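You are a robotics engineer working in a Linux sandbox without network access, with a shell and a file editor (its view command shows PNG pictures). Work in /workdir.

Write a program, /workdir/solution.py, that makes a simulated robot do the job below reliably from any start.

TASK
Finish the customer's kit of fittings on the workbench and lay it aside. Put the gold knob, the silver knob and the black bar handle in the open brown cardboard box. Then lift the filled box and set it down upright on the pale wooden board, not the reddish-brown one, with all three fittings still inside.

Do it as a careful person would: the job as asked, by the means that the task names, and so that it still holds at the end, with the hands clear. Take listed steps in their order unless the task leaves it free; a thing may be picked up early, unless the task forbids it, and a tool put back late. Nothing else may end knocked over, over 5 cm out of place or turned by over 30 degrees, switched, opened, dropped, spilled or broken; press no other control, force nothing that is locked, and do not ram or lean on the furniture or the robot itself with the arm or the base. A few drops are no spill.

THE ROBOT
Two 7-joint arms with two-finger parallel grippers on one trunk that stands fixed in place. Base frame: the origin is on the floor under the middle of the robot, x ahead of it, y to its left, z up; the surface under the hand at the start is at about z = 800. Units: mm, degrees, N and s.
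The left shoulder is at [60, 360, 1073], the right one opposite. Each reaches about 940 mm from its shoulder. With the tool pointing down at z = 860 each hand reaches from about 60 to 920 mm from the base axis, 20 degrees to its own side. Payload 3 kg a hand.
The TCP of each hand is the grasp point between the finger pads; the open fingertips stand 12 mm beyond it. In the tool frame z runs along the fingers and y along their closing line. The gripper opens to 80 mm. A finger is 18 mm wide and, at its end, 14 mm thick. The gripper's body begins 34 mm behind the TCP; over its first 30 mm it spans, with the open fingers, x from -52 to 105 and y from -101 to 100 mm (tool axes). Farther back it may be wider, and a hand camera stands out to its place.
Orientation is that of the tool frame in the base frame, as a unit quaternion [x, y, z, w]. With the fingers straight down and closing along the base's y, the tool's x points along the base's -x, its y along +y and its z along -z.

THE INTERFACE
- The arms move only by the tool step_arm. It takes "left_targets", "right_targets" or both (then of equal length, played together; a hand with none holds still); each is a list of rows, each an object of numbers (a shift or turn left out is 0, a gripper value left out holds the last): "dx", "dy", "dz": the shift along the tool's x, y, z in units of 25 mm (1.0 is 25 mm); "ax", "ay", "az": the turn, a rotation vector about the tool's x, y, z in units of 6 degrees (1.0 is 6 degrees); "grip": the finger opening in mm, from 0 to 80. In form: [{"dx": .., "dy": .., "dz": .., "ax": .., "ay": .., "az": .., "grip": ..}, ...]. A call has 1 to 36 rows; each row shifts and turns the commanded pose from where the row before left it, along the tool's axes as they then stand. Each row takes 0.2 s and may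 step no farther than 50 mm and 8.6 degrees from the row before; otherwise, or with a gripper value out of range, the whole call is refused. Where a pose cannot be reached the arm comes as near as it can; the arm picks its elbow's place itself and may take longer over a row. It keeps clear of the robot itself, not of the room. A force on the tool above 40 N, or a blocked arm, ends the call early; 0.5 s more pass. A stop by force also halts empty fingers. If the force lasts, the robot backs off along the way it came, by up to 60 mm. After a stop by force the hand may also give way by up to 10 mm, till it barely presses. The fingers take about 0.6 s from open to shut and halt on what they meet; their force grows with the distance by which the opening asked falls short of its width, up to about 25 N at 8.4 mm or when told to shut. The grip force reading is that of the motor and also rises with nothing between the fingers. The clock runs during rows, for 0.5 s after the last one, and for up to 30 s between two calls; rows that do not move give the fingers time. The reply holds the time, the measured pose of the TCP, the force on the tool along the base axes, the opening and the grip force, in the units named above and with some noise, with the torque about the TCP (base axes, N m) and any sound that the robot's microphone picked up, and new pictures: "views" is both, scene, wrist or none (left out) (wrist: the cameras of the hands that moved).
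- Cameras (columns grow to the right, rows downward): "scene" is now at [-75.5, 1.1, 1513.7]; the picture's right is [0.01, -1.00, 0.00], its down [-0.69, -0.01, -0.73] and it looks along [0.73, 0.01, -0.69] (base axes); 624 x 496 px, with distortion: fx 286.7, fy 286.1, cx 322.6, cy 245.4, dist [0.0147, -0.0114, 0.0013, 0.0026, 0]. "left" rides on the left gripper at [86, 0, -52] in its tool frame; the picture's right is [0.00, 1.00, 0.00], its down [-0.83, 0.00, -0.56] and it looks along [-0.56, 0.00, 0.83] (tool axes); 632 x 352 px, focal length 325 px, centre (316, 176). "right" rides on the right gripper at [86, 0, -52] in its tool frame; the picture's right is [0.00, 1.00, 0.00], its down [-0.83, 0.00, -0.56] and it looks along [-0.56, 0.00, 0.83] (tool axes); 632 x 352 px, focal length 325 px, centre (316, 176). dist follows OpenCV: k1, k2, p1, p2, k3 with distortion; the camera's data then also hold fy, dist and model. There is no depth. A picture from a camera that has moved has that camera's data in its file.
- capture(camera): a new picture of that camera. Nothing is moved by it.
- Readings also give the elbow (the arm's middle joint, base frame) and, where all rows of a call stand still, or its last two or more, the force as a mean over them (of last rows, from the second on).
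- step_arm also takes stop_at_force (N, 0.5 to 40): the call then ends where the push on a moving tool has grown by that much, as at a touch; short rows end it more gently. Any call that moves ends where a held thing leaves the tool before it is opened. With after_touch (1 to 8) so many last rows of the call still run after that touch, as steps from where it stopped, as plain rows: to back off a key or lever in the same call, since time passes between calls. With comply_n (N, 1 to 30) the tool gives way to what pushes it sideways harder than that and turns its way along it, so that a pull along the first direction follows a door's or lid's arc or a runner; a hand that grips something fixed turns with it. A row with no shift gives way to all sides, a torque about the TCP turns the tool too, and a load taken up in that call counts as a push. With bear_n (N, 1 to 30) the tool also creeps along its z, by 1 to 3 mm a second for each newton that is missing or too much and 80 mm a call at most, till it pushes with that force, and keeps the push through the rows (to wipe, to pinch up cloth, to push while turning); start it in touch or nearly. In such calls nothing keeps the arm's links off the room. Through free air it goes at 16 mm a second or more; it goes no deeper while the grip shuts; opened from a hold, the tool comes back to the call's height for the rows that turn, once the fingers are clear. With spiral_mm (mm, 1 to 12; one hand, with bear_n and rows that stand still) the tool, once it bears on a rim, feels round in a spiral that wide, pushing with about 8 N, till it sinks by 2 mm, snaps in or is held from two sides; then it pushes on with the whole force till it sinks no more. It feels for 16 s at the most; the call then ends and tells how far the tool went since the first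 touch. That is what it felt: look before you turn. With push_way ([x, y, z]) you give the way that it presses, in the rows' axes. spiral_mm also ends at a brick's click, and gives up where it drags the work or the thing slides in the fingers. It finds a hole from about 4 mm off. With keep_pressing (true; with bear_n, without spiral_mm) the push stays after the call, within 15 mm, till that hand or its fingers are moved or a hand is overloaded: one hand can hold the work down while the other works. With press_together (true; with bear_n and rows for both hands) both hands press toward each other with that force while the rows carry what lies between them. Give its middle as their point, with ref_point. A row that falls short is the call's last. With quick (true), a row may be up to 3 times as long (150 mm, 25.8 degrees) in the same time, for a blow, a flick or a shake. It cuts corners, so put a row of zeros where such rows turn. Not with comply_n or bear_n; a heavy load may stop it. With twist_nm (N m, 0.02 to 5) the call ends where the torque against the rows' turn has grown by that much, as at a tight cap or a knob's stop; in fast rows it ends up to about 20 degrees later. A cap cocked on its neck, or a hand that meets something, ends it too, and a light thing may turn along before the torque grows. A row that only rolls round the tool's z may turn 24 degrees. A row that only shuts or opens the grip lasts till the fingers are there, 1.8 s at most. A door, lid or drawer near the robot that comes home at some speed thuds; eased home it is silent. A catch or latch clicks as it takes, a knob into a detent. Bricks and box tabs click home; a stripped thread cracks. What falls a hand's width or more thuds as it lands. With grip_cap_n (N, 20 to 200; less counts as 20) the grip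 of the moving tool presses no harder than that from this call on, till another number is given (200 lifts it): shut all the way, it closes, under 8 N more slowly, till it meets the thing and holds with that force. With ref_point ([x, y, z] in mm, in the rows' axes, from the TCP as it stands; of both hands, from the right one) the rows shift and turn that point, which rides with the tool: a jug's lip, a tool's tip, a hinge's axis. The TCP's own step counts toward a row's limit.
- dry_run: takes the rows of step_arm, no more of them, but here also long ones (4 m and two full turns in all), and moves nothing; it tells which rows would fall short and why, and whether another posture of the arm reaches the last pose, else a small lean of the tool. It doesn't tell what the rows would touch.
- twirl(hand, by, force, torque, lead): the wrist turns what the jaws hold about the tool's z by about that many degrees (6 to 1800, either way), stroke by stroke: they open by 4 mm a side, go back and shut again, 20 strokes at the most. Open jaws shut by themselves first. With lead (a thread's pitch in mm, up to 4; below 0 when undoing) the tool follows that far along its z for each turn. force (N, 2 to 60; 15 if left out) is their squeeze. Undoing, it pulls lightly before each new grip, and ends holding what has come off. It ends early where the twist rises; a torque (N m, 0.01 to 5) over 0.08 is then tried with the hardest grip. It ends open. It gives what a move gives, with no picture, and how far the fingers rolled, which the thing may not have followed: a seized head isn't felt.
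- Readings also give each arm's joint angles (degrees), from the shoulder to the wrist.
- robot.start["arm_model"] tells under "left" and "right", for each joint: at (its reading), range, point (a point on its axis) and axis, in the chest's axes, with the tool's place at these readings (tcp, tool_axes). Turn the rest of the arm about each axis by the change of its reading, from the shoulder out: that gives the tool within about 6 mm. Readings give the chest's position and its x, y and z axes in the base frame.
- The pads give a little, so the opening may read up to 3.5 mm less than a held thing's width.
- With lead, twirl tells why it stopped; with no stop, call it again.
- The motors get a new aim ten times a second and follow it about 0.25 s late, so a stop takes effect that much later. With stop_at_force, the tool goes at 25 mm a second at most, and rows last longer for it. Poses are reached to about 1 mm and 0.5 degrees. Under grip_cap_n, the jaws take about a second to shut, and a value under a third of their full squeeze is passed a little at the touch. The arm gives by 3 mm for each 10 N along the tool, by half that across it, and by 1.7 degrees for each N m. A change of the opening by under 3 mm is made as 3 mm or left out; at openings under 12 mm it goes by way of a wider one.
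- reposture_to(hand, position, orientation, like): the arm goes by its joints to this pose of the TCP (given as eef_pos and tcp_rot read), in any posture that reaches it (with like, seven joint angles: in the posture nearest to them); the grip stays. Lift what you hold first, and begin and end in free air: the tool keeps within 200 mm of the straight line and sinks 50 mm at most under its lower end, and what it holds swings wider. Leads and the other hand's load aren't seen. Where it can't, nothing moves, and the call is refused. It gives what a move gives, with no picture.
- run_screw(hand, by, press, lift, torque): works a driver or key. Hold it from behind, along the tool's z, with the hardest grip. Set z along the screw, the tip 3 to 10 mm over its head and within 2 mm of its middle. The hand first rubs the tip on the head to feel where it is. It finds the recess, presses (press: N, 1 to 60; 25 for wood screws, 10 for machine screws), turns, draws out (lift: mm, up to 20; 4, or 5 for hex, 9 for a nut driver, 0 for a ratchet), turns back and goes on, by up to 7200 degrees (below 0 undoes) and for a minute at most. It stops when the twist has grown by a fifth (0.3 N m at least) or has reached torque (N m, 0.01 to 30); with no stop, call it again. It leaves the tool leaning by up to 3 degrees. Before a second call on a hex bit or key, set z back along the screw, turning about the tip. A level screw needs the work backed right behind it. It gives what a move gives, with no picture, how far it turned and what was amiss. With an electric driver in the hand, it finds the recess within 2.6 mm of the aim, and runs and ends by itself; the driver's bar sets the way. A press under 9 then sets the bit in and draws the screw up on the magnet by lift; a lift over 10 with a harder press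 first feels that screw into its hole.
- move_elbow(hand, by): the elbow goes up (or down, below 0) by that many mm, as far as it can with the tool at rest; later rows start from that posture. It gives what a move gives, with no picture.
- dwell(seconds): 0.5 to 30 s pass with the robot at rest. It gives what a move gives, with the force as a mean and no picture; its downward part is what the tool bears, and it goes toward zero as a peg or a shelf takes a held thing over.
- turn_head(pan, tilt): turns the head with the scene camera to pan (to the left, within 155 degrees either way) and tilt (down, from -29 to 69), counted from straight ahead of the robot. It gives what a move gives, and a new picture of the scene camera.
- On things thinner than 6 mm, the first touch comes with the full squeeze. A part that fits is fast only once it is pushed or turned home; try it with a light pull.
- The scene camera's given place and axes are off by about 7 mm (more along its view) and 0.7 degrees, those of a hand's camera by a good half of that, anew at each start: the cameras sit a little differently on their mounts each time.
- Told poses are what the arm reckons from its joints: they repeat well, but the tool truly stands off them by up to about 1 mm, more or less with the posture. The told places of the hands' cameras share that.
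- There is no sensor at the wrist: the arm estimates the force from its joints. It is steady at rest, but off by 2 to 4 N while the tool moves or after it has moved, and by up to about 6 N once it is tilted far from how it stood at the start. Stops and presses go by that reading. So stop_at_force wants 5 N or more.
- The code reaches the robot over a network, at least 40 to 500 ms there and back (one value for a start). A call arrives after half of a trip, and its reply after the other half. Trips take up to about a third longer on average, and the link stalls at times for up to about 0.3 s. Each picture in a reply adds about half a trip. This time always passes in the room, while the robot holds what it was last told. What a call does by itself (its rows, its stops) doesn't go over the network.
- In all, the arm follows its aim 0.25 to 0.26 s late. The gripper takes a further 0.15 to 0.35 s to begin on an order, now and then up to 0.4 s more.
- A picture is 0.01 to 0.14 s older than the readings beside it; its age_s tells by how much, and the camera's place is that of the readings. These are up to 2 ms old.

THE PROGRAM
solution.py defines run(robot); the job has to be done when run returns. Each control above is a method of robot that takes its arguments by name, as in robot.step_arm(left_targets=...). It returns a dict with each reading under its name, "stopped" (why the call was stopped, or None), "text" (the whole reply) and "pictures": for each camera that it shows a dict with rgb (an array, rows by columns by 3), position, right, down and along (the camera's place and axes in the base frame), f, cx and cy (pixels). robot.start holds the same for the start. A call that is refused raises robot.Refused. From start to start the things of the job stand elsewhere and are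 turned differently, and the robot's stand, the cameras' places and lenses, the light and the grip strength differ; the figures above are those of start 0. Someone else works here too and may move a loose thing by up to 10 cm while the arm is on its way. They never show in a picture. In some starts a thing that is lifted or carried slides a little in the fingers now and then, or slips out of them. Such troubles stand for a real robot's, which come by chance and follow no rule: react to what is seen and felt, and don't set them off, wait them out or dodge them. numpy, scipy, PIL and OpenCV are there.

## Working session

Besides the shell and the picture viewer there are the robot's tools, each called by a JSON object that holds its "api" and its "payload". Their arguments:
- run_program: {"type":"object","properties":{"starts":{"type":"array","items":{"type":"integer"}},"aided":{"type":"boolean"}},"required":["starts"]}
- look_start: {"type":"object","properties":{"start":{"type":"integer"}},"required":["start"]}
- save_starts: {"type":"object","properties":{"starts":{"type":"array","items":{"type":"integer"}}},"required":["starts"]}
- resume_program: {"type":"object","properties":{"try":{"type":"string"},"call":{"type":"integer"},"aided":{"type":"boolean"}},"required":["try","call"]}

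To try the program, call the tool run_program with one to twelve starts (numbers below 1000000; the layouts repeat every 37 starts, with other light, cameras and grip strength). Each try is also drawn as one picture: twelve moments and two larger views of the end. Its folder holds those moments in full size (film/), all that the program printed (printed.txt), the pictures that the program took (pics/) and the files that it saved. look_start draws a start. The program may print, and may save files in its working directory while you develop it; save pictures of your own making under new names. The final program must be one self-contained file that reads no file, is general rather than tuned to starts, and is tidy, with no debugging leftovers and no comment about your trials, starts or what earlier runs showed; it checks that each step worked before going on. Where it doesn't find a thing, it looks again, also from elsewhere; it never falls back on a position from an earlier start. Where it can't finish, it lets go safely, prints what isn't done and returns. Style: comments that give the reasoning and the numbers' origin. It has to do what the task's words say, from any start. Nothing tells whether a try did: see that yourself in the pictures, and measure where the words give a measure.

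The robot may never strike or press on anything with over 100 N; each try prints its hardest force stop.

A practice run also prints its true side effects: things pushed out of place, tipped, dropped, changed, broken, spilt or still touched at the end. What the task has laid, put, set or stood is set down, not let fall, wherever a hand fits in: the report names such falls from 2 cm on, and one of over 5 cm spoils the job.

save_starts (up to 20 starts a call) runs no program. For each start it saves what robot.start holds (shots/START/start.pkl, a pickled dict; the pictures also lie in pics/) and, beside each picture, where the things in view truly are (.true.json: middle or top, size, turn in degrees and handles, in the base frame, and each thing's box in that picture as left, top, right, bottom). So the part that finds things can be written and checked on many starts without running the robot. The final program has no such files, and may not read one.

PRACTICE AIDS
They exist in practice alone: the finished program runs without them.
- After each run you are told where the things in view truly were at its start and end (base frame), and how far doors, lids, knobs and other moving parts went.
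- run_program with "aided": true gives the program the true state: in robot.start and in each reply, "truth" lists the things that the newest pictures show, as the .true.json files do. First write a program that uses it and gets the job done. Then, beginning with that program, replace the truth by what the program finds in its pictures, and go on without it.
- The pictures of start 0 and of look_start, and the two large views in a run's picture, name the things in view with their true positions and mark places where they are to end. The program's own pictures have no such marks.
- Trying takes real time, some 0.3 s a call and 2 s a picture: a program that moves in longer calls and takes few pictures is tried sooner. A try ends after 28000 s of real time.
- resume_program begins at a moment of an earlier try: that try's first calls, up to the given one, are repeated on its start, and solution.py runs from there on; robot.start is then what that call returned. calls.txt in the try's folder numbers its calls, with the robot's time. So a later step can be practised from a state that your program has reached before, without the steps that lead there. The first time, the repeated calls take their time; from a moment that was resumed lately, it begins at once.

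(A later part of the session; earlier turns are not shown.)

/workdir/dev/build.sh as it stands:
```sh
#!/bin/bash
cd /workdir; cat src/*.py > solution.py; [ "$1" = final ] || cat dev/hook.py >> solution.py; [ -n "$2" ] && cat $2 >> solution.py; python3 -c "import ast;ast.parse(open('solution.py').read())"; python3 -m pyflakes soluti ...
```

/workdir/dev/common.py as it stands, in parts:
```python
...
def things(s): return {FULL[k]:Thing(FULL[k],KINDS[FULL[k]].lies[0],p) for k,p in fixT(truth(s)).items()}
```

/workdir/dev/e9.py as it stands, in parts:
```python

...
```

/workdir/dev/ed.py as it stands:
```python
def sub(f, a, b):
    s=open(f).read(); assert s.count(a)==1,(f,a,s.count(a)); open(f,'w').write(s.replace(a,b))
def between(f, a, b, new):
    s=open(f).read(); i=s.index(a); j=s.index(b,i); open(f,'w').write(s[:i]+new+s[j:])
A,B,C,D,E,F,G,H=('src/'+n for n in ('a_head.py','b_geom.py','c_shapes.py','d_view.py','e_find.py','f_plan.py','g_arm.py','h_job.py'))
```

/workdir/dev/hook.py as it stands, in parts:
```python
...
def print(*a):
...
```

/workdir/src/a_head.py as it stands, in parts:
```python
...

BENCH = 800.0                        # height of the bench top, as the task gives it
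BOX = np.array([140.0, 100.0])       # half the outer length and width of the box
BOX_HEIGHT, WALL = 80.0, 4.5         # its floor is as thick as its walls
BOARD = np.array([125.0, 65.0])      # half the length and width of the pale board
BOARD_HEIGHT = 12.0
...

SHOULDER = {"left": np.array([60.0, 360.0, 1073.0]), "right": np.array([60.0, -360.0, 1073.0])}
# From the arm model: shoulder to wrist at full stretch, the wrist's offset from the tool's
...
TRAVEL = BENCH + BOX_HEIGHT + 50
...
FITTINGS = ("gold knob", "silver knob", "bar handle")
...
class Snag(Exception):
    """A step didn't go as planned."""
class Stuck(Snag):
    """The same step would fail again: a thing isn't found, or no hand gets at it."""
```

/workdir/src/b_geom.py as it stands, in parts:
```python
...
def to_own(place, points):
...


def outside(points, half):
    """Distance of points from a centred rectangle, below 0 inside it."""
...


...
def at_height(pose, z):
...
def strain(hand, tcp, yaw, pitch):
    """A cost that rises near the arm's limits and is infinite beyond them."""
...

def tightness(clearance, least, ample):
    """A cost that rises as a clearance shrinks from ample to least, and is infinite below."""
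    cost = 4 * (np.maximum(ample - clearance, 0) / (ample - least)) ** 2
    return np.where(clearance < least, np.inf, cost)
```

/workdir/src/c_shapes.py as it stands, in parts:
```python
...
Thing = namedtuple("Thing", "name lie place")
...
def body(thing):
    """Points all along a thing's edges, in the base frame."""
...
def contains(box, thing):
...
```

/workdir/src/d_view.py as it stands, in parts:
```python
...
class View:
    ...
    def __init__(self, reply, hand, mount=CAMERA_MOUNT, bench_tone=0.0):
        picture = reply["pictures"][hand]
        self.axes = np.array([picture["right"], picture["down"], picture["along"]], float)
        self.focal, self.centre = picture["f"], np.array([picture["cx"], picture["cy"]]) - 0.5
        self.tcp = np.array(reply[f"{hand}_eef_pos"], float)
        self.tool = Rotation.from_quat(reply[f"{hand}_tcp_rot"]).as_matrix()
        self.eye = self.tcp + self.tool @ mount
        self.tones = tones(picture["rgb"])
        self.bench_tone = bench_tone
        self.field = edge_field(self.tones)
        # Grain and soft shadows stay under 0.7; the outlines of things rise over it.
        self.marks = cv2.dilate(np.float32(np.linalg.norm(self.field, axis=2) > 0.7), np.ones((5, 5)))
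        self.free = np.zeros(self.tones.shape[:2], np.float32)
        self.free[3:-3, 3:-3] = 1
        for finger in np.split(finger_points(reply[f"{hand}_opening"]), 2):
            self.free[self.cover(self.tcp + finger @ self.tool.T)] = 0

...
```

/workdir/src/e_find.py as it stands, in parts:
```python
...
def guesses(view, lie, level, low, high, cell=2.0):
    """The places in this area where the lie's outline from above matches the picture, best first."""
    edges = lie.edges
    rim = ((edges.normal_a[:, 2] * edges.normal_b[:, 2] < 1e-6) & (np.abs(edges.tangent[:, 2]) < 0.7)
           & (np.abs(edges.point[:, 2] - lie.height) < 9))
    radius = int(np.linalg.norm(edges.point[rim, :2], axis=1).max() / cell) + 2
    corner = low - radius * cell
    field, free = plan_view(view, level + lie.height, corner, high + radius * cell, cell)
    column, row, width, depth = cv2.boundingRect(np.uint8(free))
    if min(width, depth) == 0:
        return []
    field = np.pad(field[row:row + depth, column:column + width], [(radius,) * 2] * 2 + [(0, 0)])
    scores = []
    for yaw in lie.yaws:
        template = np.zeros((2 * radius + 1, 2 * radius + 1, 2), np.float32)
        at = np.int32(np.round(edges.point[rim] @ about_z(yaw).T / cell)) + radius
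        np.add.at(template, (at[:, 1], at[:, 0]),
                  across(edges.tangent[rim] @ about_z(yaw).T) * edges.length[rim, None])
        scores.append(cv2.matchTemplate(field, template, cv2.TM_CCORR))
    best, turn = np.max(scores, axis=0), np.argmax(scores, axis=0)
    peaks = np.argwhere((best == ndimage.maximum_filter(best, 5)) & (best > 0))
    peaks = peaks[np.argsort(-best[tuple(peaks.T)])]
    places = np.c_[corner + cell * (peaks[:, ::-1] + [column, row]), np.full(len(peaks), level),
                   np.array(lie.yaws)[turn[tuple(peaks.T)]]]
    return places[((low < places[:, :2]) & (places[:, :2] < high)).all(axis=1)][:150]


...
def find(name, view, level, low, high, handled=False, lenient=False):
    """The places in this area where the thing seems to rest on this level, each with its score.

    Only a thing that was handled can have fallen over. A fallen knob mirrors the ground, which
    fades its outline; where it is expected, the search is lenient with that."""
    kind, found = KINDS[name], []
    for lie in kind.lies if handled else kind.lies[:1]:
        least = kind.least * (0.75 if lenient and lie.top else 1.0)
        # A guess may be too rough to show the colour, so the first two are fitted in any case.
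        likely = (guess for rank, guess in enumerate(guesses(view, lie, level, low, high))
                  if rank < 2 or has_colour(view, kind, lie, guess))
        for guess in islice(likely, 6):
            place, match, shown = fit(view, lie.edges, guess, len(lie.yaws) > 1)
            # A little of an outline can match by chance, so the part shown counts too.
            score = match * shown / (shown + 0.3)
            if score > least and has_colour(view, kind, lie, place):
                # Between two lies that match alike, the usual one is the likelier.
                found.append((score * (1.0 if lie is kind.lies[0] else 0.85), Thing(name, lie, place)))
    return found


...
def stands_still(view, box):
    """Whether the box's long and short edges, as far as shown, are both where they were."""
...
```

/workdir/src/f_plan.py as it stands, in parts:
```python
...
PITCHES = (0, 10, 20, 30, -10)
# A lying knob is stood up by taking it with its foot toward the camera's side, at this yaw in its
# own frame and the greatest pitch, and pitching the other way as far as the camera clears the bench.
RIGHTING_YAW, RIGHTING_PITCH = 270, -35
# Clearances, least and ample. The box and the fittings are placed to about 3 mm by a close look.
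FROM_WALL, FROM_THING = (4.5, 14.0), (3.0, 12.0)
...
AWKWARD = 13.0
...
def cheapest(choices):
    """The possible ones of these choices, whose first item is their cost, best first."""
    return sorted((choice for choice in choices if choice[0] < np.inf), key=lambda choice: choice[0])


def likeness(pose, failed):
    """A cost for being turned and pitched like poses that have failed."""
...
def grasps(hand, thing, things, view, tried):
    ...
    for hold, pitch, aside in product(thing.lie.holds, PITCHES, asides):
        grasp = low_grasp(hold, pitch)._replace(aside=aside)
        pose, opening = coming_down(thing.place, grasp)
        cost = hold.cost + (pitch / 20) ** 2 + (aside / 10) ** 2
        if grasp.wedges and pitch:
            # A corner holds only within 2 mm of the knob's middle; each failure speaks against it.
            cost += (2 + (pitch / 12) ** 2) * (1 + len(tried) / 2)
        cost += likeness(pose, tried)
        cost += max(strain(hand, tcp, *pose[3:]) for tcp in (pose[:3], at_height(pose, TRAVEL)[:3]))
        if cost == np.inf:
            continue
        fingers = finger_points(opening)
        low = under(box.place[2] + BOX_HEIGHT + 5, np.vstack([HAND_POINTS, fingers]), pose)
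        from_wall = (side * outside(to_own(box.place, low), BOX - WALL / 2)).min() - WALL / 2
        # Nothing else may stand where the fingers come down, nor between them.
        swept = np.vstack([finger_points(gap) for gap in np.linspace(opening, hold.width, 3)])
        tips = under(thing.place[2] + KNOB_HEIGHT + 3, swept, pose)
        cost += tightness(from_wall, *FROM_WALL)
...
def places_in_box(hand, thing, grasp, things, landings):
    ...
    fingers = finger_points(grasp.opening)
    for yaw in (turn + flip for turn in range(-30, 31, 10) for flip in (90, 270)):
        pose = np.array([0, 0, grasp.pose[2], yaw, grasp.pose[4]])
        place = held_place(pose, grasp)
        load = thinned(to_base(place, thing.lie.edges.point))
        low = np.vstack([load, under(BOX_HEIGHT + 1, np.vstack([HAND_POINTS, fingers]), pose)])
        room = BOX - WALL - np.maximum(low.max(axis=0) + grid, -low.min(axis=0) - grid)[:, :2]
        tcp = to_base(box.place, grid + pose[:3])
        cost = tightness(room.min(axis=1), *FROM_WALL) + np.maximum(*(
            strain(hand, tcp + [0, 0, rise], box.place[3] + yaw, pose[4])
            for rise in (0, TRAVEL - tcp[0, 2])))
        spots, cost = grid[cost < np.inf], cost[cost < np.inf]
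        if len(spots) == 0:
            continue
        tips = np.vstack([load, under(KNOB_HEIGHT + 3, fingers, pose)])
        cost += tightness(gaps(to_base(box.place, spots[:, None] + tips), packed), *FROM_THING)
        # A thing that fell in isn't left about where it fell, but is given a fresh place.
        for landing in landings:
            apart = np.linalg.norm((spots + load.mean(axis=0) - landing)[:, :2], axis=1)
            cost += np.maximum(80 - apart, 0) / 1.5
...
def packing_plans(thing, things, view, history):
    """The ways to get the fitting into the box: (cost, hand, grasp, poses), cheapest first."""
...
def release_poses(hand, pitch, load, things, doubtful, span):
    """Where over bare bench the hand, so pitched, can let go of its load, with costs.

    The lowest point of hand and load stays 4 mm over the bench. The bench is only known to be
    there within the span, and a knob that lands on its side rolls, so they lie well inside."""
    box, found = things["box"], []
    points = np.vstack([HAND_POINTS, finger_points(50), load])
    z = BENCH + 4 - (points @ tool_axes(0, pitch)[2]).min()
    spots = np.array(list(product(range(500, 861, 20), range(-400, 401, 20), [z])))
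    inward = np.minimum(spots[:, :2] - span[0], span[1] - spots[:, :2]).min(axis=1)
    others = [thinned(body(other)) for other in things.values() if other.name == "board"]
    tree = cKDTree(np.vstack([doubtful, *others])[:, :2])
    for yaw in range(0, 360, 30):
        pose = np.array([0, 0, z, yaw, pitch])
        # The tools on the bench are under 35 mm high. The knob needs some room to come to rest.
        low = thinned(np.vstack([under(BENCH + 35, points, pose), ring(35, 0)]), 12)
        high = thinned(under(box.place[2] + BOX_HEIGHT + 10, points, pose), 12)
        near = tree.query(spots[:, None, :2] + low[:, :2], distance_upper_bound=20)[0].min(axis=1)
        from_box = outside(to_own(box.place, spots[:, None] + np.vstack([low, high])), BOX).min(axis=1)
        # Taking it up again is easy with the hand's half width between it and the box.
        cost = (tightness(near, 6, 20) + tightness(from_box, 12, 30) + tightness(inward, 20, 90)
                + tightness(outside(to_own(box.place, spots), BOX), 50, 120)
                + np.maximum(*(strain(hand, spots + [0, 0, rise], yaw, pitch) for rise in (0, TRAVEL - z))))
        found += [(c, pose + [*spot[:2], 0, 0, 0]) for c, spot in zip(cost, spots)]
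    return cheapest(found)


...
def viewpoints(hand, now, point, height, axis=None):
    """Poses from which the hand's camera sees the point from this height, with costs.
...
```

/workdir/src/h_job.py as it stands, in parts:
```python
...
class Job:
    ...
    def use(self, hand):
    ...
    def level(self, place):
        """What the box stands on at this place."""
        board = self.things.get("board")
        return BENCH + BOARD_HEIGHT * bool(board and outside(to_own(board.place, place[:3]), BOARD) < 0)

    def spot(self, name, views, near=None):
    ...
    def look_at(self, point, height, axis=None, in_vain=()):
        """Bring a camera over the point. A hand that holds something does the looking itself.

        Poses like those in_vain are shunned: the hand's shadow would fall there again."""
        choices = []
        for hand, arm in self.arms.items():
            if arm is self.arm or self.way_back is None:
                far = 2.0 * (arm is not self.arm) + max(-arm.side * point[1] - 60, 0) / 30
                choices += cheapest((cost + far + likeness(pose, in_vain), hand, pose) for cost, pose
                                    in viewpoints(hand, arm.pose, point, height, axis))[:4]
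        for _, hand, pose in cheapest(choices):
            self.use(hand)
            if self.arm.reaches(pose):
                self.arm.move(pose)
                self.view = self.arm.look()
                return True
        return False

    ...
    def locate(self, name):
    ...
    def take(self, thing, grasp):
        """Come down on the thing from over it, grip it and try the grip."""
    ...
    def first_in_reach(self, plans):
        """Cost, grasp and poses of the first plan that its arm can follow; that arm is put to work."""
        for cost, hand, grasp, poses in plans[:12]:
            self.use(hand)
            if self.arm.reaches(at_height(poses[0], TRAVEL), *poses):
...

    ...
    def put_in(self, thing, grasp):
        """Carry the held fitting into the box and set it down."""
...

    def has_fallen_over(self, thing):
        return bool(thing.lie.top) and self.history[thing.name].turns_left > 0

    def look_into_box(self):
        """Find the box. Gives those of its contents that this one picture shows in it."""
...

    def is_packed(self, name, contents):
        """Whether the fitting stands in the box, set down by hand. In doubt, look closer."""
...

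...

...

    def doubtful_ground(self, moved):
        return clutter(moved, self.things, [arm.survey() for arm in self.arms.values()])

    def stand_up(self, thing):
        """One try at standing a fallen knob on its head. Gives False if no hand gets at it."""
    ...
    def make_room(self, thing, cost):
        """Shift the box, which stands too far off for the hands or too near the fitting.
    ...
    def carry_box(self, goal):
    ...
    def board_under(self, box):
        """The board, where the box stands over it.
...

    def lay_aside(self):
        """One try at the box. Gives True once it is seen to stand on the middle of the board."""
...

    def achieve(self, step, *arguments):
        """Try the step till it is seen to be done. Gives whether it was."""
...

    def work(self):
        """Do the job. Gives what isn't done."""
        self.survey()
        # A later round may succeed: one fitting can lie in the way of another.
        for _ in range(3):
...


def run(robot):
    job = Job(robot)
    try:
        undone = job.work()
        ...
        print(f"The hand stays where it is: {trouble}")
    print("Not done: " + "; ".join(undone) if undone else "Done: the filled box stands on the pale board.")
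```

```bash
cd /workdir && cat > dev/p.py <<'EOF'
from ed import *
# ---- head
sub(A,'''BENCH = 800.0                        # height of the bench top, as the task gives it
BOX =''','''BENCH = 800.0                        # height of the bench top, as the task gives it
# The measured sizes of the kit's parts.
BOX =''')
sub(A,'''SHOULDER = {''','''# The robot, as its description gives it.
SHOULDER = {''')
# ---- pictures
sub(D,'''        self.marks = cv2.dilate(np.float32(np.linalg.norm(self.field, axis=2) > 0.7), np.ones((5, 5)))
''','''        clear_edges = np.linalg.norm(self.field, axis=2) > 0.7
        self.marks = cv2.dilate(np.float32(clear_edges), np.ones((5, 5)))
''')
# ---- finding
sub(E,'''    """The places in this area where the lie's outline from above matches the picture, best first."""
    edges = lie.edges
    rim = ((edges.normal_a[:, 2] * edges.normal_b[:, 2] < 1e-6) & (np.abs(edges.tangent[:, 2]) < 0.7)
           & (np.abs(edges.point[:, 2] - lie.height) < 9))
''','''    """The places in this area where the lie's outline matches the picture, best first.

    Only level edges near the lie's height count: they look alike from any side."""
    edges = lie.edges
    rim = ((edges.normal_a[:, 2] * edges.normal_b[:, 2] < 1e-6)
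           & (np.abs(edges.tangent[:, 2]) < 0.7) & (np.abs(edges.point[:, 2] - lie.height) < 9))
''')
sub(E,'''                found.append((score * (1.0 if lie is kind.lies[0] else 0.85), Thing(name, lie, place)))
''','''                odds = 1.0 if lie is kind.lies[0] else 0.85
                found.append((score * odds, Thing(name, lie, place)))
''')
# ---- planning
sub(F,'''# A lying knob is stood up by taking it with its foot toward the camera's side, at this yaw in its
# own frame and the greatest pitch, and pitching the other way as far as the camera clears the bench.
''','''# To stand a lying knob up, the hand takes it across its head, at this yaw in the knob's frame and
# with the greatest pitch. Then it pitches the other way, as far as the camera clears the bench.
''')
sub(F,'''    return sorted((choice for choice in choices if choice[0] < np.inf), key=lambda choice: choice[0])
''','''    possible = [choice for choice in choices if choice[0] < np.inf]
    return sorted(possible, key=lambda choice: choice[0])
''')
sub(F,'''        from_box = outside(to_own(box.place, spots[:, None] + np.vstack([low, high])), BOX).min(axis=1)
        # Taking it up again is easy with the hand's half width between it and the box.
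        cost = (tightness(near, 6, 20) + tightness(from_box, 12, 30) + tightness(inward, 20, 90)
                + tightness(outside(to_own(box.place, spots), BOX), 50, 120)
                + np.maximum(*(strain(hand, spots + [0, 0, rise], yaw, pitch) for rise in (0, TRAVEL - z))))
''','''        from_box = outside(to_own(box.place, spots[:, None] + np.vstack([low, high])), BOX)
        # Taking it up again is easy with the hand's half width between it and the box.
        cost = (tightness(near, 6, 20) + tightness(from_box.min(axis=1), 12, 30)
                + tightness(inward, 20, 90) + strain_from_above(hand, spots, yaw, pitch)
                + tightness(outside(to_own(box.place, spots), BOX), 50, 120))
''')
sub(F,'''        cost += max(strain(hand, tcp, *pose[3:]) for tcp in (pose[:3], at_height(pose, TRAVEL)[:3]))
''','''        cost += strain_from_above(hand, pose[:3], *pose[3:])
''')
sub(F,'''        cost = tightness(room.min(axis=1), *FROM_WALL) + np.maximum(*(
            strain(hand, tcp + [0, 0, rise], box.place[3] + yaw, pose[4])
            for rise in (0, TRAVEL - tcp[0, 2])))
''','''        cost = (tightness(room.min(axis=1), *FROM_WALL)
                + strain_from_above(hand, tcp, box.place[3] + yaw, pose[4]))
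''')
sub(B,'''def tightness(''','''def strain_from_above(hand, tcp, yaw, pitch):
    """The greater strain of the two: at these points, and at travel height over them."""
    over = tcp * [1, 1, 0] + [0, 0, TRAVEL]
    return np.maximum(strain(hand, tcp, yaw, pitch), strain(hand, over, yaw, pitch))


def tightness(''')
# ---- job
sub(H,'''        return BENCH + BOARD_HEIGHT * bool(board and outside(to_own(board.place, place[:3]), BOARD) < 0)
''','''        if board and outside(to_own(board.place, place[:3]), BOARD) < 0:
            return BENCH + BOARD_HEIGHT
        return BENCH
''')
sub(H,'''                far = 2.0 * (arm is not self.arm) + max(-arm.side * point[1] - 60, 0) / 30
                choices += cheapest((cost + far + likeness(pose, in_vain), hand, pose) for cost, pose
                                    in viewpoints(hand, arm.pose, point, height, axis))[:4]
''','''                # A change of hands takes time, and each hand does best on its own side.
                far = 2.0 * (arm is not self.arm) + max(-arm.side * point[1] - 60, 0) / 30
                poses = viewpoints(hand, arm.pose, point, height, axis)
                choices += cheapest((cost + far + likeness(pose, in_vain), hand, pose)
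                                    for cost, pose in poses)[:4]
''')
sub(H,'''"""Cost, grasp and poses of the first plan that its arm can follow; that arm is put to work."""''',
'''"""Cost, grasp and poses of the first plan that its arm can follow. That arm takes over."""''')
between(H,"    def has_fallen_over(","    def look_into_box(","")
between(H,"    def is_packed(","    def doubtful_ground(",'''    def fault(self, name, contents):
        """What is amiss with the fitting, or None. In doubt, it is looked at closely."""
        set_by_hand = self.history[name].set_by_hand
        if name in contents and set_by_hand and not contents[name].lie.top:
            return None
        thing = self.locate(name)
        if not contains(self.things["box"], thing):
            return f"the {name} isn't in the box"
        if thing.lie.top:
            return f"the {name} has fallen over in the box"
        return None if set_by_hand else f"the {name} lies in the box where it fell"

    def pack(self, name):
        """One try at a fitting. Gives True once it is seen in the box, as well put as it can be."""
        fault = self.fault(name, self.look_into_box())
        if fault is None:
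            return True
        box, thing, history = self.things["box"], self.things[name], self.history[name]
        if not stands_still(self.view, box):
            raise Snag("the box isn't where it was")
        inside = contains(box, thing)
        if inside:
            history.landings.append(to_own(box.place, body(thing).mean(axis=0)))
        if thing.lie.top and history.turns_left and self.stand_up(thing):
            return False
        cost, grasp, _ = self.first_in_reach(packing_plans(thing, self.things, self.view, history))
        if inside and (grasp is None or history.set_by_hand or len(history.tried) > 5):
            print(f"No hand can put this right: {fault}")
            return True
        if cost > AWKWARD and not inside:
            working = self.arm.hand
            if self.make_room(thing, cost):
                return False
            if grasp is None:
                raise Stuck(f"no grasp gets the {name} into the box")
            self.use(working)
        self.take(thing, grasp)
        self.put_in(thing, grasp)
        return False

''')
between(H,"    def lay_aside(","    def achieve(",'''    def is_aside(self):
        """Whether the box was set down on the board's middle.

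        The narrower board then carries it with 45 mm to spare on either side of its middle."""
        apart = np.linalg.norm((self.things["box"].place - self.things["board"].place)[:2])
        return apart < 20 and self.history["box"].set_by_hand

    def lay_aside(self):
        """One try at the box. Gives True once it is seen to stand on the board."""
        box, board = self.locate("box"), self.things.get("board")
        covered = board and outside(to_own(box.place, board.place[:3]), BOX) < 0
        board = self.board_under(box) if covered else self.locate("board")
        if self.is_aside():
            return True
        self.carry_box(at_height(board.place, BENCH + BOARD_HEIGHT))
        return False

    def inspect(self):
        """Look the finished work over. Gives what is amiss."""
        contents = self.look_into_box()
        faults = [self.fault(name, contents) for name in FITTINGS]
        if not self.is_aside():
            faults.append("the box hasn't stayed on the pale board")
        return [fault for fault in faults if fault]

''')
between(H,"        # A later round may succeed","\n\ndef run(",'''        # A later round may succeed: one fitting can lie in the way of another, and what has
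        # fallen over on the way to the board is put right.
        for _ in range(3):
            undone = [f"the {name} isn't in the box" for name in FITTINGS
                      if not self.achieve(self.pack, name)]
            if undone or not self.achieve(self.lay_aside):
                undone.append("the box doesn't stand on the pale board")
            else:
                undone = self.inspect()
            if not undone:
                break
        return undone
''')
sub(H,'''    print("Not done: " + "; ".join(undone) if undone else "Done: the filled box stands on the pale board.")''',
'''    if undone:
        print("Not done: " + "; ".join(undone))
    else:
        print("Done: the filled box stands on the pale board.")''')
EOF
python3 dev/p.py && awk 'length>100{print FILENAME":"FNR": "$0}' src/*.py; grep -n "is_packed\|has_fallen" src/*.py; dev/build.sh dev dev/e9.py; cat > dev/lint.py <<'EOF'
import ast,builtins,sys,re
s=''.join(open(f).read() for f in sorted(__import__('glob').glob('src/*.py'))); t=ast.parse(s)
defs={n.name for n in ast.walk(t) if isinstance(n,(ast.FunctionDef,ast.ClassDef))}|{n.id for n in ast.walk(t) if isinstance(n,ast.Name) and isinstance(n.ctx,ast.Store)}|{a.arg for n in ast.walk(t) if isinstance(n,ast.arguments) for a in n.args+[x for x in (n.vararg,n.kwarg) if x]}|{(a.asname or a.name) for n in ast.walk(t) if isinstance(n,(ast.Import,ast.ImportFrom)) for a in n.names}|{n.name for n in ast.walk(t) if isinstance(n,ast.ExceptHandler)}
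used={n.id for n in ast.walk(t) if isinstance(n,ast.Name) and isinstance(n.ctx,ast.Load)}; attrs={n.attr for n in ast.walk(t) if isinstance(n,ast.Attribute) and isinstance(n.ctx,ast.Load)}
print('undefined',used-defs-set(dir(builtins))); print('unused',defs-used-attrs)
for f in ast.walk(t):
    if isinstance(f,ast.FunctionDef):
        st={n.id for n in ast.walk(f) if isinstance(n,ast.Name) and isinstance(n.ctx,ast.Store)}|{a.arg for a in f.args.args}; ld={n.id for n in ast.walk(f) if isinstance(n,ast.Name) and isinstance(n.ctx,ast.Load)}
        if st-ld-{'_','self'}: print(f.name,'unused locals',st-ld-{'_'})
sa={n.attr for n in ast.walk(t) if isinstance(n,ast.Attribute) and isinstance(n.value,ast.Name) and n.value.id=='self' and isinstance(n.ctx,ast.Load)}
ss={n.attr for n in ast.walk(t) if isinstance(n,ast.Attribute) and isinstance(n.ctx,ast.Store)}
print('self attrs undefined',sa-ss-defs,'stored never read',ss-attrs)
EOF
python3 dev/lint.py
```

```text
1581 solution.py
undefined set()
unused {None, '__init__', '_'}
self attrs undefined set() stored never read set()
```

```bash
cd /workdir && sed -i "s/^MODES = .*/MODES = {'gold knob': ['tip', 'tip', 'bench'], 'silver knob': ['tip'], 'bar handle': ['bench', 'tip', 'none']}/" dev/e9.py; dev/build.sh dev dev/e9.py
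```

```text
1581 solution.py
```

{"api": "run_program", "payload": {"starts": [112,113,114,115,120,121,125,133], "aided": true}}

```text
start 112: the program ran to its end; ended at 410 s after 170 calls; force stops 0; side effects: none; picture: runs/032_start112/film.png
truly, at the start (base frame, mm): cabinet knob middle [721.0, 321.0, 813.0], turned 3.0 degrees; open order box middle [611.0, 41.0, 840.0], turned 178.0 degrees; bar handle middle [658.0, 240.0, 806.0], turned 90.0 degrees; cabinet knob middle [601.0, -171.0, 813.0], turned -65.0 degrees; pale shelf blank middle [893.0, -130.0, 806.0], turned 87.0 degrees; cotton rag middle [686.0, 415.0, 815.0], its own corners [[620.0, 339.0, 805.0], [595.0, 399.0, 801.0], [768.0, 438.0, 802.0], [772.0, 354.0, 801.0]], 30% lying open; small wax tin middle [790.0, 260.0, 812.0], turned 0.0 degrees
truly, at the end (base frame, mm): cabinet knob middle [867.0, -149.0, 829.0], turned -146.0 degrees; open order box middle [896.0, -134.0, 852.0], turned 87.0 degrees; bar handle middle [895.0, -125.0, 822.0], turned 18.0 degrees; cabinet knob middle [924.0, -154.0, 829.0], turned -144.0 degrees; pale shelf blank middle [893.0, -130.0, 806.0], turned 87.0 degrees; cotton rag middle [687.0, 417.0, 812.0], its own corners [[611.0, 343.0, 806.0], [594.0, 400.0, 801.0], [775.0, 446.0, 802.0], [772.0, 354.0, 801.0]], 31% lying open
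DROP gold knob tip [695. 234. 940. -91.  57.] own [ -79. -196.  140.]
Trying again: the left hand lost what it held
DROP silver knob tip [ 605. -138.  940.  115.   50.] own [  0. 178. 140.]
Trying again: the right hand lost what it held
Done: the filled box stands on the pale board.

start 113: the program ran to its end; ended at 742 s after 313 calls; force stops 0; side effects: none; picture: runs/032_start113/film.png
truly, at the start (base frame, mm): cabinet knob middle [556.0, 459.0, 813.0], turned 7.0 degrees; open order box middle [660.0, 40.0, 840.0], turned -180.0 degrees; bar handle middle [658.0, 240.0, 806.0], turned 90.0 degrees; cabinet knob middle [620.0, -370.0, 813.0], turned 58.0 degrees; pale shelf blank middle [800.0, -352.0, 806.0], turned -69.0 degrees; cotton rag middle [686.0, 415.0, 815.0], its own corners [[620.0, 339.0, 805.0], [595.0, 399.0, 801.0], [768.0, 438.0, 802.0], [772.0, 354.0, 801.0]], 30% lying open; small wax tin middle [790.0, 260.0, 812.0], turned 0.0 degrees; try square middle [940.0, 297.0, 808.0], turned 100.0 degrees
truly, at the end (base frame, mm): cabinet knob middle [846.0, -305.0, 829.0], turned 173.0 degrees; open order box middle [799.0, -353.0, 852.0], turned 111.0 degrees; bar handle middle [793.0, -371.0, 822.0], turned 1.0 degrees; cabinet knob middle [818.0, -324.0, 829.0], turned 48.0 degrees; cotton rag middle [686.0, 415.0, 815.0], its own corners [[620.0, 339.0, 805.0], [595.0, 399.0, 801.0], [768.0, 438.0, 802.0], [772.0, 354.0, 801.0]], 30% lying open
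truly, parts that move: moisture meter button slides from 0 (shut) to 4 (open) mm: -0 at the start, -0 to -0 on the way, -0 at the end
DROP gold knob tip [587. 294. 940. -90.  59.] own [-73. 252. 140.]
Trying again: dropped for practice
No use trying again now: no grasp gets the gold knob into the box
Trying again: the fingers shut to 27.0 mm on the silver knob
DROP silver knob tip [ 631. -163.  940.   90.   57.] own [ -30. -201.  140.]
Trying again: dropped for practice
The silver knob has fallen over; standing it up.
The silver knob has fallen over; standing it up.
DROP bar handle bench [ 645.  241.  930. -105.   10.] own [-14. 203. 130.]
Trying again: dropped for practice
The gold knob has fallen over; standing it up.
Done: the filled box stands on the pale board.

start 114: the program ran to its end; ended at 686 s after 325 calls; force stops 0; side effects: none; picture: runs/032_start114/film.png
truly, at the start (base frame, mm): cabinet knob middle [769.0, 181.0, 813.0], turned 176.0 degrees; open order box middle [660.0, 40.0, 840.0], turned -180.0 degrees; bar handle middle [576.0, 236.0, 806.0], turned 69.0 degrees; cabinet knob middle [513.0, -255.0, 813.0], turned -142.0 degrees; pale shelf blank middle [708.0, -344.0, 806.0], turned -102.0 degrees; cotton rag middle [686.0, 415.0, 815.0], its own corners [[620.0, 339.0, 805.0], [595.0, 399.0, 801.0], [768.0, 438.0, 802.0], [772.0, 354.0, 801.0]], 30% lying open; small wax tin middle [790.0, 260.0, 812.0], turned 0.0 degrees
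truly, at the end (base frame, mm): cabinet knob middle [734.0, -372.0, 829.0], turned -85.0 degrees; open order box middle [709.0, -344.0, 852.0], turned -103.0 degrees; bar handle middle [719.0, -311.0, 822.0], turned 147.0 degrees; cabinet knob middle [675.0, -360.0, 829.0], turned -140.0 degrees; cotton rag middle [686.0, 415.0, 815.0], its own corners [[620.0, 339.0, 805.0], [595.0, 399.0, 801.0], [768.0, 438.0, 802.0], [772.0, 354.0, 801.0]], 30% lying open
Shifting the box, to get the gold knob into it.
DROP gold knob bench [755. 160. 930. -90.   0.] own [105. 159. 130.]
Trying again: the left hand lost what it held
Trying again: the left hand lost what it held
The gold knob has fallen over; standing it up.
The gold knob has fallen over; standing it up.
DROP silver knob tip [ 548. -169.  940.  108.   59.] own [-105. -169.  140.]
Trying again: dropped for practice
The silver knob has fallen over; standing it up.
Trying again: the right hand lost what it held
The silver knob has fallen over; standing it up.
Done: the filled box stands on the pale board.

start 115: the program ran to its end; ended at 620 s after 277 calls; force stops 0; side effects: none; picture: runs/032_start115/film.png
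truly, at the start (base frame, mm): cabinet knob middle [519.0, 456.0, 813.0], turned 103.0 degrees; open order box middle [551.0, 24.0, 840.0], turned 6.0 degrees; bar handle middle [608.0, 240.0, 806.0], turned 90.0 degrees; cabinet knob middle [512.0, -194.0, 813.0], turned -44.0 degrees; pale shelf blank middle [734.0, -198.0, 806.0], turned 0.0 degrees; cotton rag middle [636.0, 415.0, 815.0], its own corners [[570.0, 339.0, 805.0], [545.0, 399.0, 801.0], [718.0, 438.0, 802.0], [722.0, 354.0, 801.0]], 30% lying open; small wax tin middle [740.0, 260.0, 812.0], turned 0.0 degrees; try square middle [890.0, 296.0, 808.0], turned 100.0 degrees; cross screwdriver middle [880.0, 490.0, 815.0], turned 178.0 degrees; steel parts tray middle [850.0, 70.0, 811.0], turned -180.0 degrees
truly, at the end (base frame, mm): cabinet knob middle [715.0, -228.0, 829.0], turned 0.0 degrees; open order box middle [735.0, -199.0, 852.0], turned -1.0 degrees; bar handle middle [767.0, -213.0, 822.0], turned 69.0 degrees; cabinet knob middle [717.0, -168.0, 829.0], turned 45.0 degrees; pale shelf blank middle [734.0, -198.0, 806.0], turned 0.0 degrees; cotton rag middle [636.0, 415.0, 815.0], its own corners [[570.0, 339.0, 805.0], [545.0, 399.0, 801.0], [718.0, 438.0, 802.0], [722.0, 354.0, 801.0]], 30% lying open
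truly, parts that move: moisture meter button slides from 0 (shut) to 4 (open) mm: -0 at the start, -0 to -0 on the way, -0 at the end
DROP gold knob tip [524. 285. 940. -87.  55.] own [ -0. 261. 140.]
Trying again: dropped for practice
The gold knob has fallen over; standing it up.
DROP silver knob tip [ 516. -122.  940.   96.   52.] own [ -49. -143.  140.]
Trying again: dropped for practice
The silver knob has fallen over; standing it up.
The silver knob has fallen over; standing it up.
The silver knob has fallen over; standing it up.
Done: the filled box stands on the pale board.

start 120: the program ran to its end; ended at 617 s after 254 calls; force stops 0; side effects: none; picture: runs/032_start120/film.png
truly, at the start (base frame, mm): cabinet knob middle [659.0, 124.0, 813.0], turned 84.0 degrees; open order box middle [622.0, -82.0, 840.0], turned 103.0 degrees; bar handle middle [608.0, 190.0, 806.0], turned 90.0 degrees; cabinet knob middle [505.0, -291.0, 813.0], turned -151.0 degrees; pale shelf blank middle [700.0, -466.0, 806.0], turned -95.0 degrees; small wax tin middle [740.0, 210.0, 812.0], turned 0.0 degrees; cotton rag middle [636.0, 365.0, 815.0], its own corners [[570.0, 289.0, 805.0], [545.0, 349.0, 801.0], [718.0, 388.0, 802.0], [722.0, 304.0, 801.0]], 30% lying open
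truly, at the end (base frame, mm): cabinet knob middle [717.0, -502.0, 829.0], turned -172.0 degrees; open order box middle [701.0, -466.0, 852.0], turned 84.0 degrees; bar handle middle [706.0, -463.0, 822.0], turned -6.0 degrees; cabinet knob middle [670.0, -488.0, 829.0], turned 140.0 degrees; cotton rag middle [636.0, 365.0, 815.0], its own corners [[570.0, 289.0, 805.0], [545.0, 349.0, 801.0], [718.0, 388.0, 802.0], [722.0, 304.0, 801.0]], 30% lying open
Shifting the box, to get the gold knob into it.
DROP gold knob tip [663.  96. 940.   5.  42.] own [183. -74. 140.]
Trying again: dropped for practice
DROP silver knob tip [ 512. -280.  940.  114.   60.] own [-154.  158.  140.]
Trying again: dropped for practice
The silver knob has fallen over; standing it up.
DROP bar handle bench [605. 115. 930. -27.  10.] own [210. -23. 130.]
Trying again: dropped for practice
Done: the filled box stands on the pale board.

start 121: the program ran to its end; ended at 2250 s after 961 calls; force stops 0; side effects: handle tipped; knob tipped; knob was dropped, not set down; handle was dropped, not set down; bar handle was let fall 25 cm into its place; picture: runs/032_start121/film.png
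truly, at the start (base frame, mm): cabinet knob middle [602.0, 410.0, 813.0], turned -29.0 degrees; open order box middle [783.0, -108.0, 840.0], turned 89.0 degrees; bar handle middle [731.0, 303.0, 806.0], turned 94.0 degrees; cabinet knob middle [614.0, -146.0, 813.0], turned 165.0 degrees; pale shelf blank middle [663.0, -369.0, 806.0], turned 165.0 degrees; small wax tin middle [840.0, 310.0, 812.0], turned 0.0 degrees
truly, at the end (base frame, mm): cabinet knob middle [643.0, -87.0, 840.0], turned -152.0 degrees; open order box middle [672.0, -86.0, 861.0], turned -20.0 degrees; bar handle middle [745.0, 180.0, 818.0], turned -5.0 degrees; pale shelf blank middle [663.0, -369.0, 806.0], turned 165.0 degrees; cotton rag middle [736.0, 465.0, 815.0], its own corners [[670.0, 389.0, 805.0], [645.0, 449.0, 801.0], [818.0, 488.0, 802.0], [822.0, 404.0, 801.0]], 30% lying open
truly, parts that move: moisture meter button slides from 0 (shut) to 4 (open) mm: -0 at the start, -0 to -0 on the way, -0 at the end
ain: the box isn't where it was
Trying again: the box isn't where it was
Trying again: the box isn't where it was
Shifting the box, to get the bar handle into it.
Trying again: the box slides in the fingers
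Trying again: the box isn't where it was
Trying again: the box isn't where it was
Trying again: the box isn't where it was
Trying again: the box isn't where it was
Trying again: the box isn't where it was
Trying again: the box isn't where it was
Trying again: the box isn't where it was
Trying again: the box isn't where it was
Trying again: the box isn't where it was
Trying again: the box isn't where it was
No use trying again now: the silver knob is nowhere to be seen
Trying again: the box isn't where it was
The way down isn't free for the bar handle; looking at the box again.
Trying again: the hand finds no place for the bar handle
Trying again: the box isn't where it was
Shifting the box, to get the bar handle into it.
Trying again: the box slides in the fingers
Shifting the box, to get the bar handle into it.
Trying again: the hand met something over the box
Shifting the box, to get the bar handle into it.
Trying again: the box slides in the fingers
Shifting the box, to get the bar handle into it.
The way down isn't free for the bar handle; looking at the box again.
The way down isn't free for the bar handle; looking at the box again.
The way down isn't free for the bar handle; looking at the box again.
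Trying again: the bar handle doesn't go in
Trying again: the box isn't where it was
The way down isn't free for the bar handle; looking at the box again.
No use trying again now: the box is nowhere to be seen
Trying again: the box isn't where it was
Trying again: the box isn't where it was
Trying again: the box isn't where it was
Trying again: the box isn't where it was
Trying again: the box isn't where it was
Trying again: the box isn't where it was
Trying again: the box isn't where it was
Trying again: the box isn't where it was
Trying again: the box isn't where it was
Trying again: the box isn't where it was
No use trying again now: the silver knob is nowhere to be seen
Trying again: the box isn't where it was
The way down isn't free for the bar handle; looking at the box again.
No use trying again now: the box is nowhere to be seen
The bar handle can't be brought back: the left hand lost what it held
Not done: the gold knob isn't in the box; the silver knob isn't in the box; the bar handle isn't in the box; the box doesn't stand on the pale board

start 125: the program ran to its end; ended at 743 s after 361 calls; force stops 0; side effects: none; picture: runs/032_start125/film.png
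truly, at the start (base frame, mm): cabinet knob middle [583.0, 189.0, 813.0], turned 127.0 degrees; open order box middle [660.0, 40.0, 840.0], turned -180.0 degrees; bar handle middle [658.0, 240.0, 806.0], turned 90.0 degrees; cabinet knob middle [512.0, -388.0, 813.0], turned 91.0 degrees; pale shelf blank middle [853.0, -355.0, 806.0], turned 37.0 degrees; small wax tin middle [790.0, 260.0, 812.0], turned 0.0 degrees; cotton rag middle [686.0, 415.0, 815.0], its own corners [[620.0, 339.0, 805.0], [595.0, 399.0, 801.0], [768.0, 438.0, 802.0], [772.0, 354.0, 801.0]], 30% lying open; steel parts tray middle [900.0, 70.0, 811.0], turned -180.0 degrees
truly, at the end (base frame, mm): cabinet knob middle [822.0, -343.0, 829.0], turned 165.0 degrees; open order box middle [854.0, -354.0, 852.0], turned -143.0 degrees; bar handle middle [884.0, -337.0, 822.0], turned 128.0 degrees; cabinet knob middle [868.0, -405.0, 829.0], turned -142.0 degrees; cotton rag middle [686.0, 415.0, 815.0], its own corners [[620.0, 339.0, 805.0], [595.0, 399.0, 801.0], [768.0, 438.0, 802.0], [772.0, 354.0, 801.0]], 30% lying open
DROP gold knob tip [581. 185. 940.  11. -35.] own [-80. 144. 140.]
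Trying again: dropped for practice
The gold knob has fallen over; standing it up.
Trying again: the right hand lost what it held
The gold knob has fallen over; standing it up.
The gold knob has fallen over; standing it up.
The gold knob has fallen over; standing it up.
Trying again: the left hand lost what it held
The gold knob has fallen over; standing it up.
DROP silver knob tip [ 574. -168.  940.   46.  -35.] own [ -86. -208.  140.]
Trying again: the right hand lost what it held
The silver knob has fallen over; standing it up.
DROP bar handle bench [644. 226. 930. -90.  10.] own [-18. 186. 130.]
Trying again: dropped for practice
Trying again: the right hand didn't get to [ 784. -450. 1100.]
Done: the filled box stands on the pale board.

start 133: the program ran to its end; ended at 1882 s after 925 calls; force stops 0; side effects: knob tipped; knob on the floor; knob was dropped, not set down; handle was dropped, not set down; picture: runs/032_start133/film.png
truly, at the start (base frame, mm): cabinet knob middle [617.0, 174.0, 813.0], turned -164.0 degrees; open order box middle [710.0, 40.0, 840.0], turned -180.0 degrees; bar handle middle [653.0, 302.0, 806.0], turned -180.0 degrees; cabinet knob middle [579.0, -198.0, 813.0], turned 153.0 degrees; pale shelf blank middle [738.0, -306.0, 806.0], turned -57.0 degrees; cotton rag middle [736.0, 415.0, 815.0], its own corners [[670.0, 339.0, 805.0], [645.0, 399.0, 801.0], [818.0, 438.0, 802.0], [822.0, 354.0, 801.0]], 30% lying open
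truly, at the end (base frame, mm): cabinet knob middle [703.0, -45.0, 817.0], turned -38.0 degrees; open order box middle [670.0, -40.0, 840.0], turned -165.0 degrees; bar handle middle [693.0, 181.0, 806.0], turned 94.0 degrees; pale shelf blank middle [738.0, -306.0, 806.0], turned -57.0 degrees; cotton rag middle [736.0, 415.0, 815.0], its own corners [[670.0, 339.0, 805.0], [645.0, 399.0, 801.0], [818.0, 438.0, 802.0], [822.0, 354.0, 801.0]], 30% lying open
truly, parts that move: moisture meter button slides from 0 (shut) to 4 (open) mm: -0 at the start, -0 to -0 on the way, -0 at the end
Shifting the box, to get the gold knob into it.
DROP gold knob tip [621. 158. 940. -90.  57.] own [-68. 158. 140.]
Trying again: dropped for practice
The gold knob has fallen over; standing it up.
The gold knob has fallen over; standing it up.
The gold knob has fallen over; standing it up.
The gold knob has fallen over; standing it up.
DROP silver knob tip [ 593. -162.  940.   90.   52.] own [ -98. -162.  140.]
Trying again: dropped for practice
No use trying again now: the silver knob is nowhere to be seen
DROP bar handle tip [669. 220. 940. -88. -35.] own [-18. 219. 140.]
Trying again: dropped for practice
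Trying again: the bar handle isn't where it was
Trying again: the bar handle isn't where it was
Trying again: the bar handle isn't where it was
Trying again: the bar handle isn't where it was
Trying again: the bar handle isn't where it was
Trying again: the bar handle isn't where it was
Trying again: the bar handle isn't where it was
Trying again: the bar handle isn't where it was
Trying again: the bar handle isn't where it was
No use trying again now: the silver knob is nowhere to be seen
Trying again: the bar handle isn't where it was
Trying again: the bar handle isn't where it was
Trying again: the bar handle isn't where it was
Trying again: the bar handle isn't where it was
Trying again: the bar handle isn't where it was
Trying again: the bar handle isn't where it was
Trying again: the bar handle isn't where it was
Trying again: the bar handle isn't where it was
Trying again: the bar handle isn't where it was
Trying again: the bar handle isn't where it was
No use trying again now: the silver knob is nowhere to be seen
Shifting the box, to get the bar handle into it.
Trying again: the hand met something over the box
Shifting the box, to get the bar handle into it.
Trying again: the hand met something over the box
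Shifting the box, to get the bar handle into it.
Trying again: the hand met something over the box
Shifting the box, to get the bar handle into it.
Trying again: the hand met something over the box
Shifting the box, to get the bar handle into it.
Shifting the box, to get the bar handle into it.
Shifting the box, to get the bar handle into it.
Shifting the box, to get the bar handle into it.
Shifting the box, to get the bar handle into it.
Shifting the box, to get the bar handle into it.
Not done: the silver knob isn't in the box; the bar handle isn't in the box; the box doesn't stand on the pale board
```

```bash
cd /workdir && ls && ls runs | tail -20 && wc -l src/*.py && cat dev/build.sh
```

```text
dev
keep
pics
runs
shots
solution.py
src
start0
031_start100
031_start101
031_start102
031_start103
031_start104
031_start105
031_start106
031_start107
031_start108
031_start109
031_start110
031_start111
032_start112
032_start113
032_start114
032_start115
032_start120
032_start121
032_start125
032_start133
   58 src/a_head.py
  122 src/b_geom.py
  147 src/c_shapes.py
  130 src/d_view.py
  118 src/e_find.py
  337 src/f_plan.py
  115 src/g_arm.py
  473 src/h_job.py
 1500 total
#!/bin/bash
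cd /workdir; cat src/*.py > solution.py; [ "$1" = final ] || cat dev/hook.py >> solution.py; [ -n "$2" ] && cat $2 >> solution.py; python3 -c "import ast;ast.parse(open('solution.py').read())"; python3 -m pyflakes solution.py 2>/dev/null | grep -v redefinition; wc -l solution.py
```

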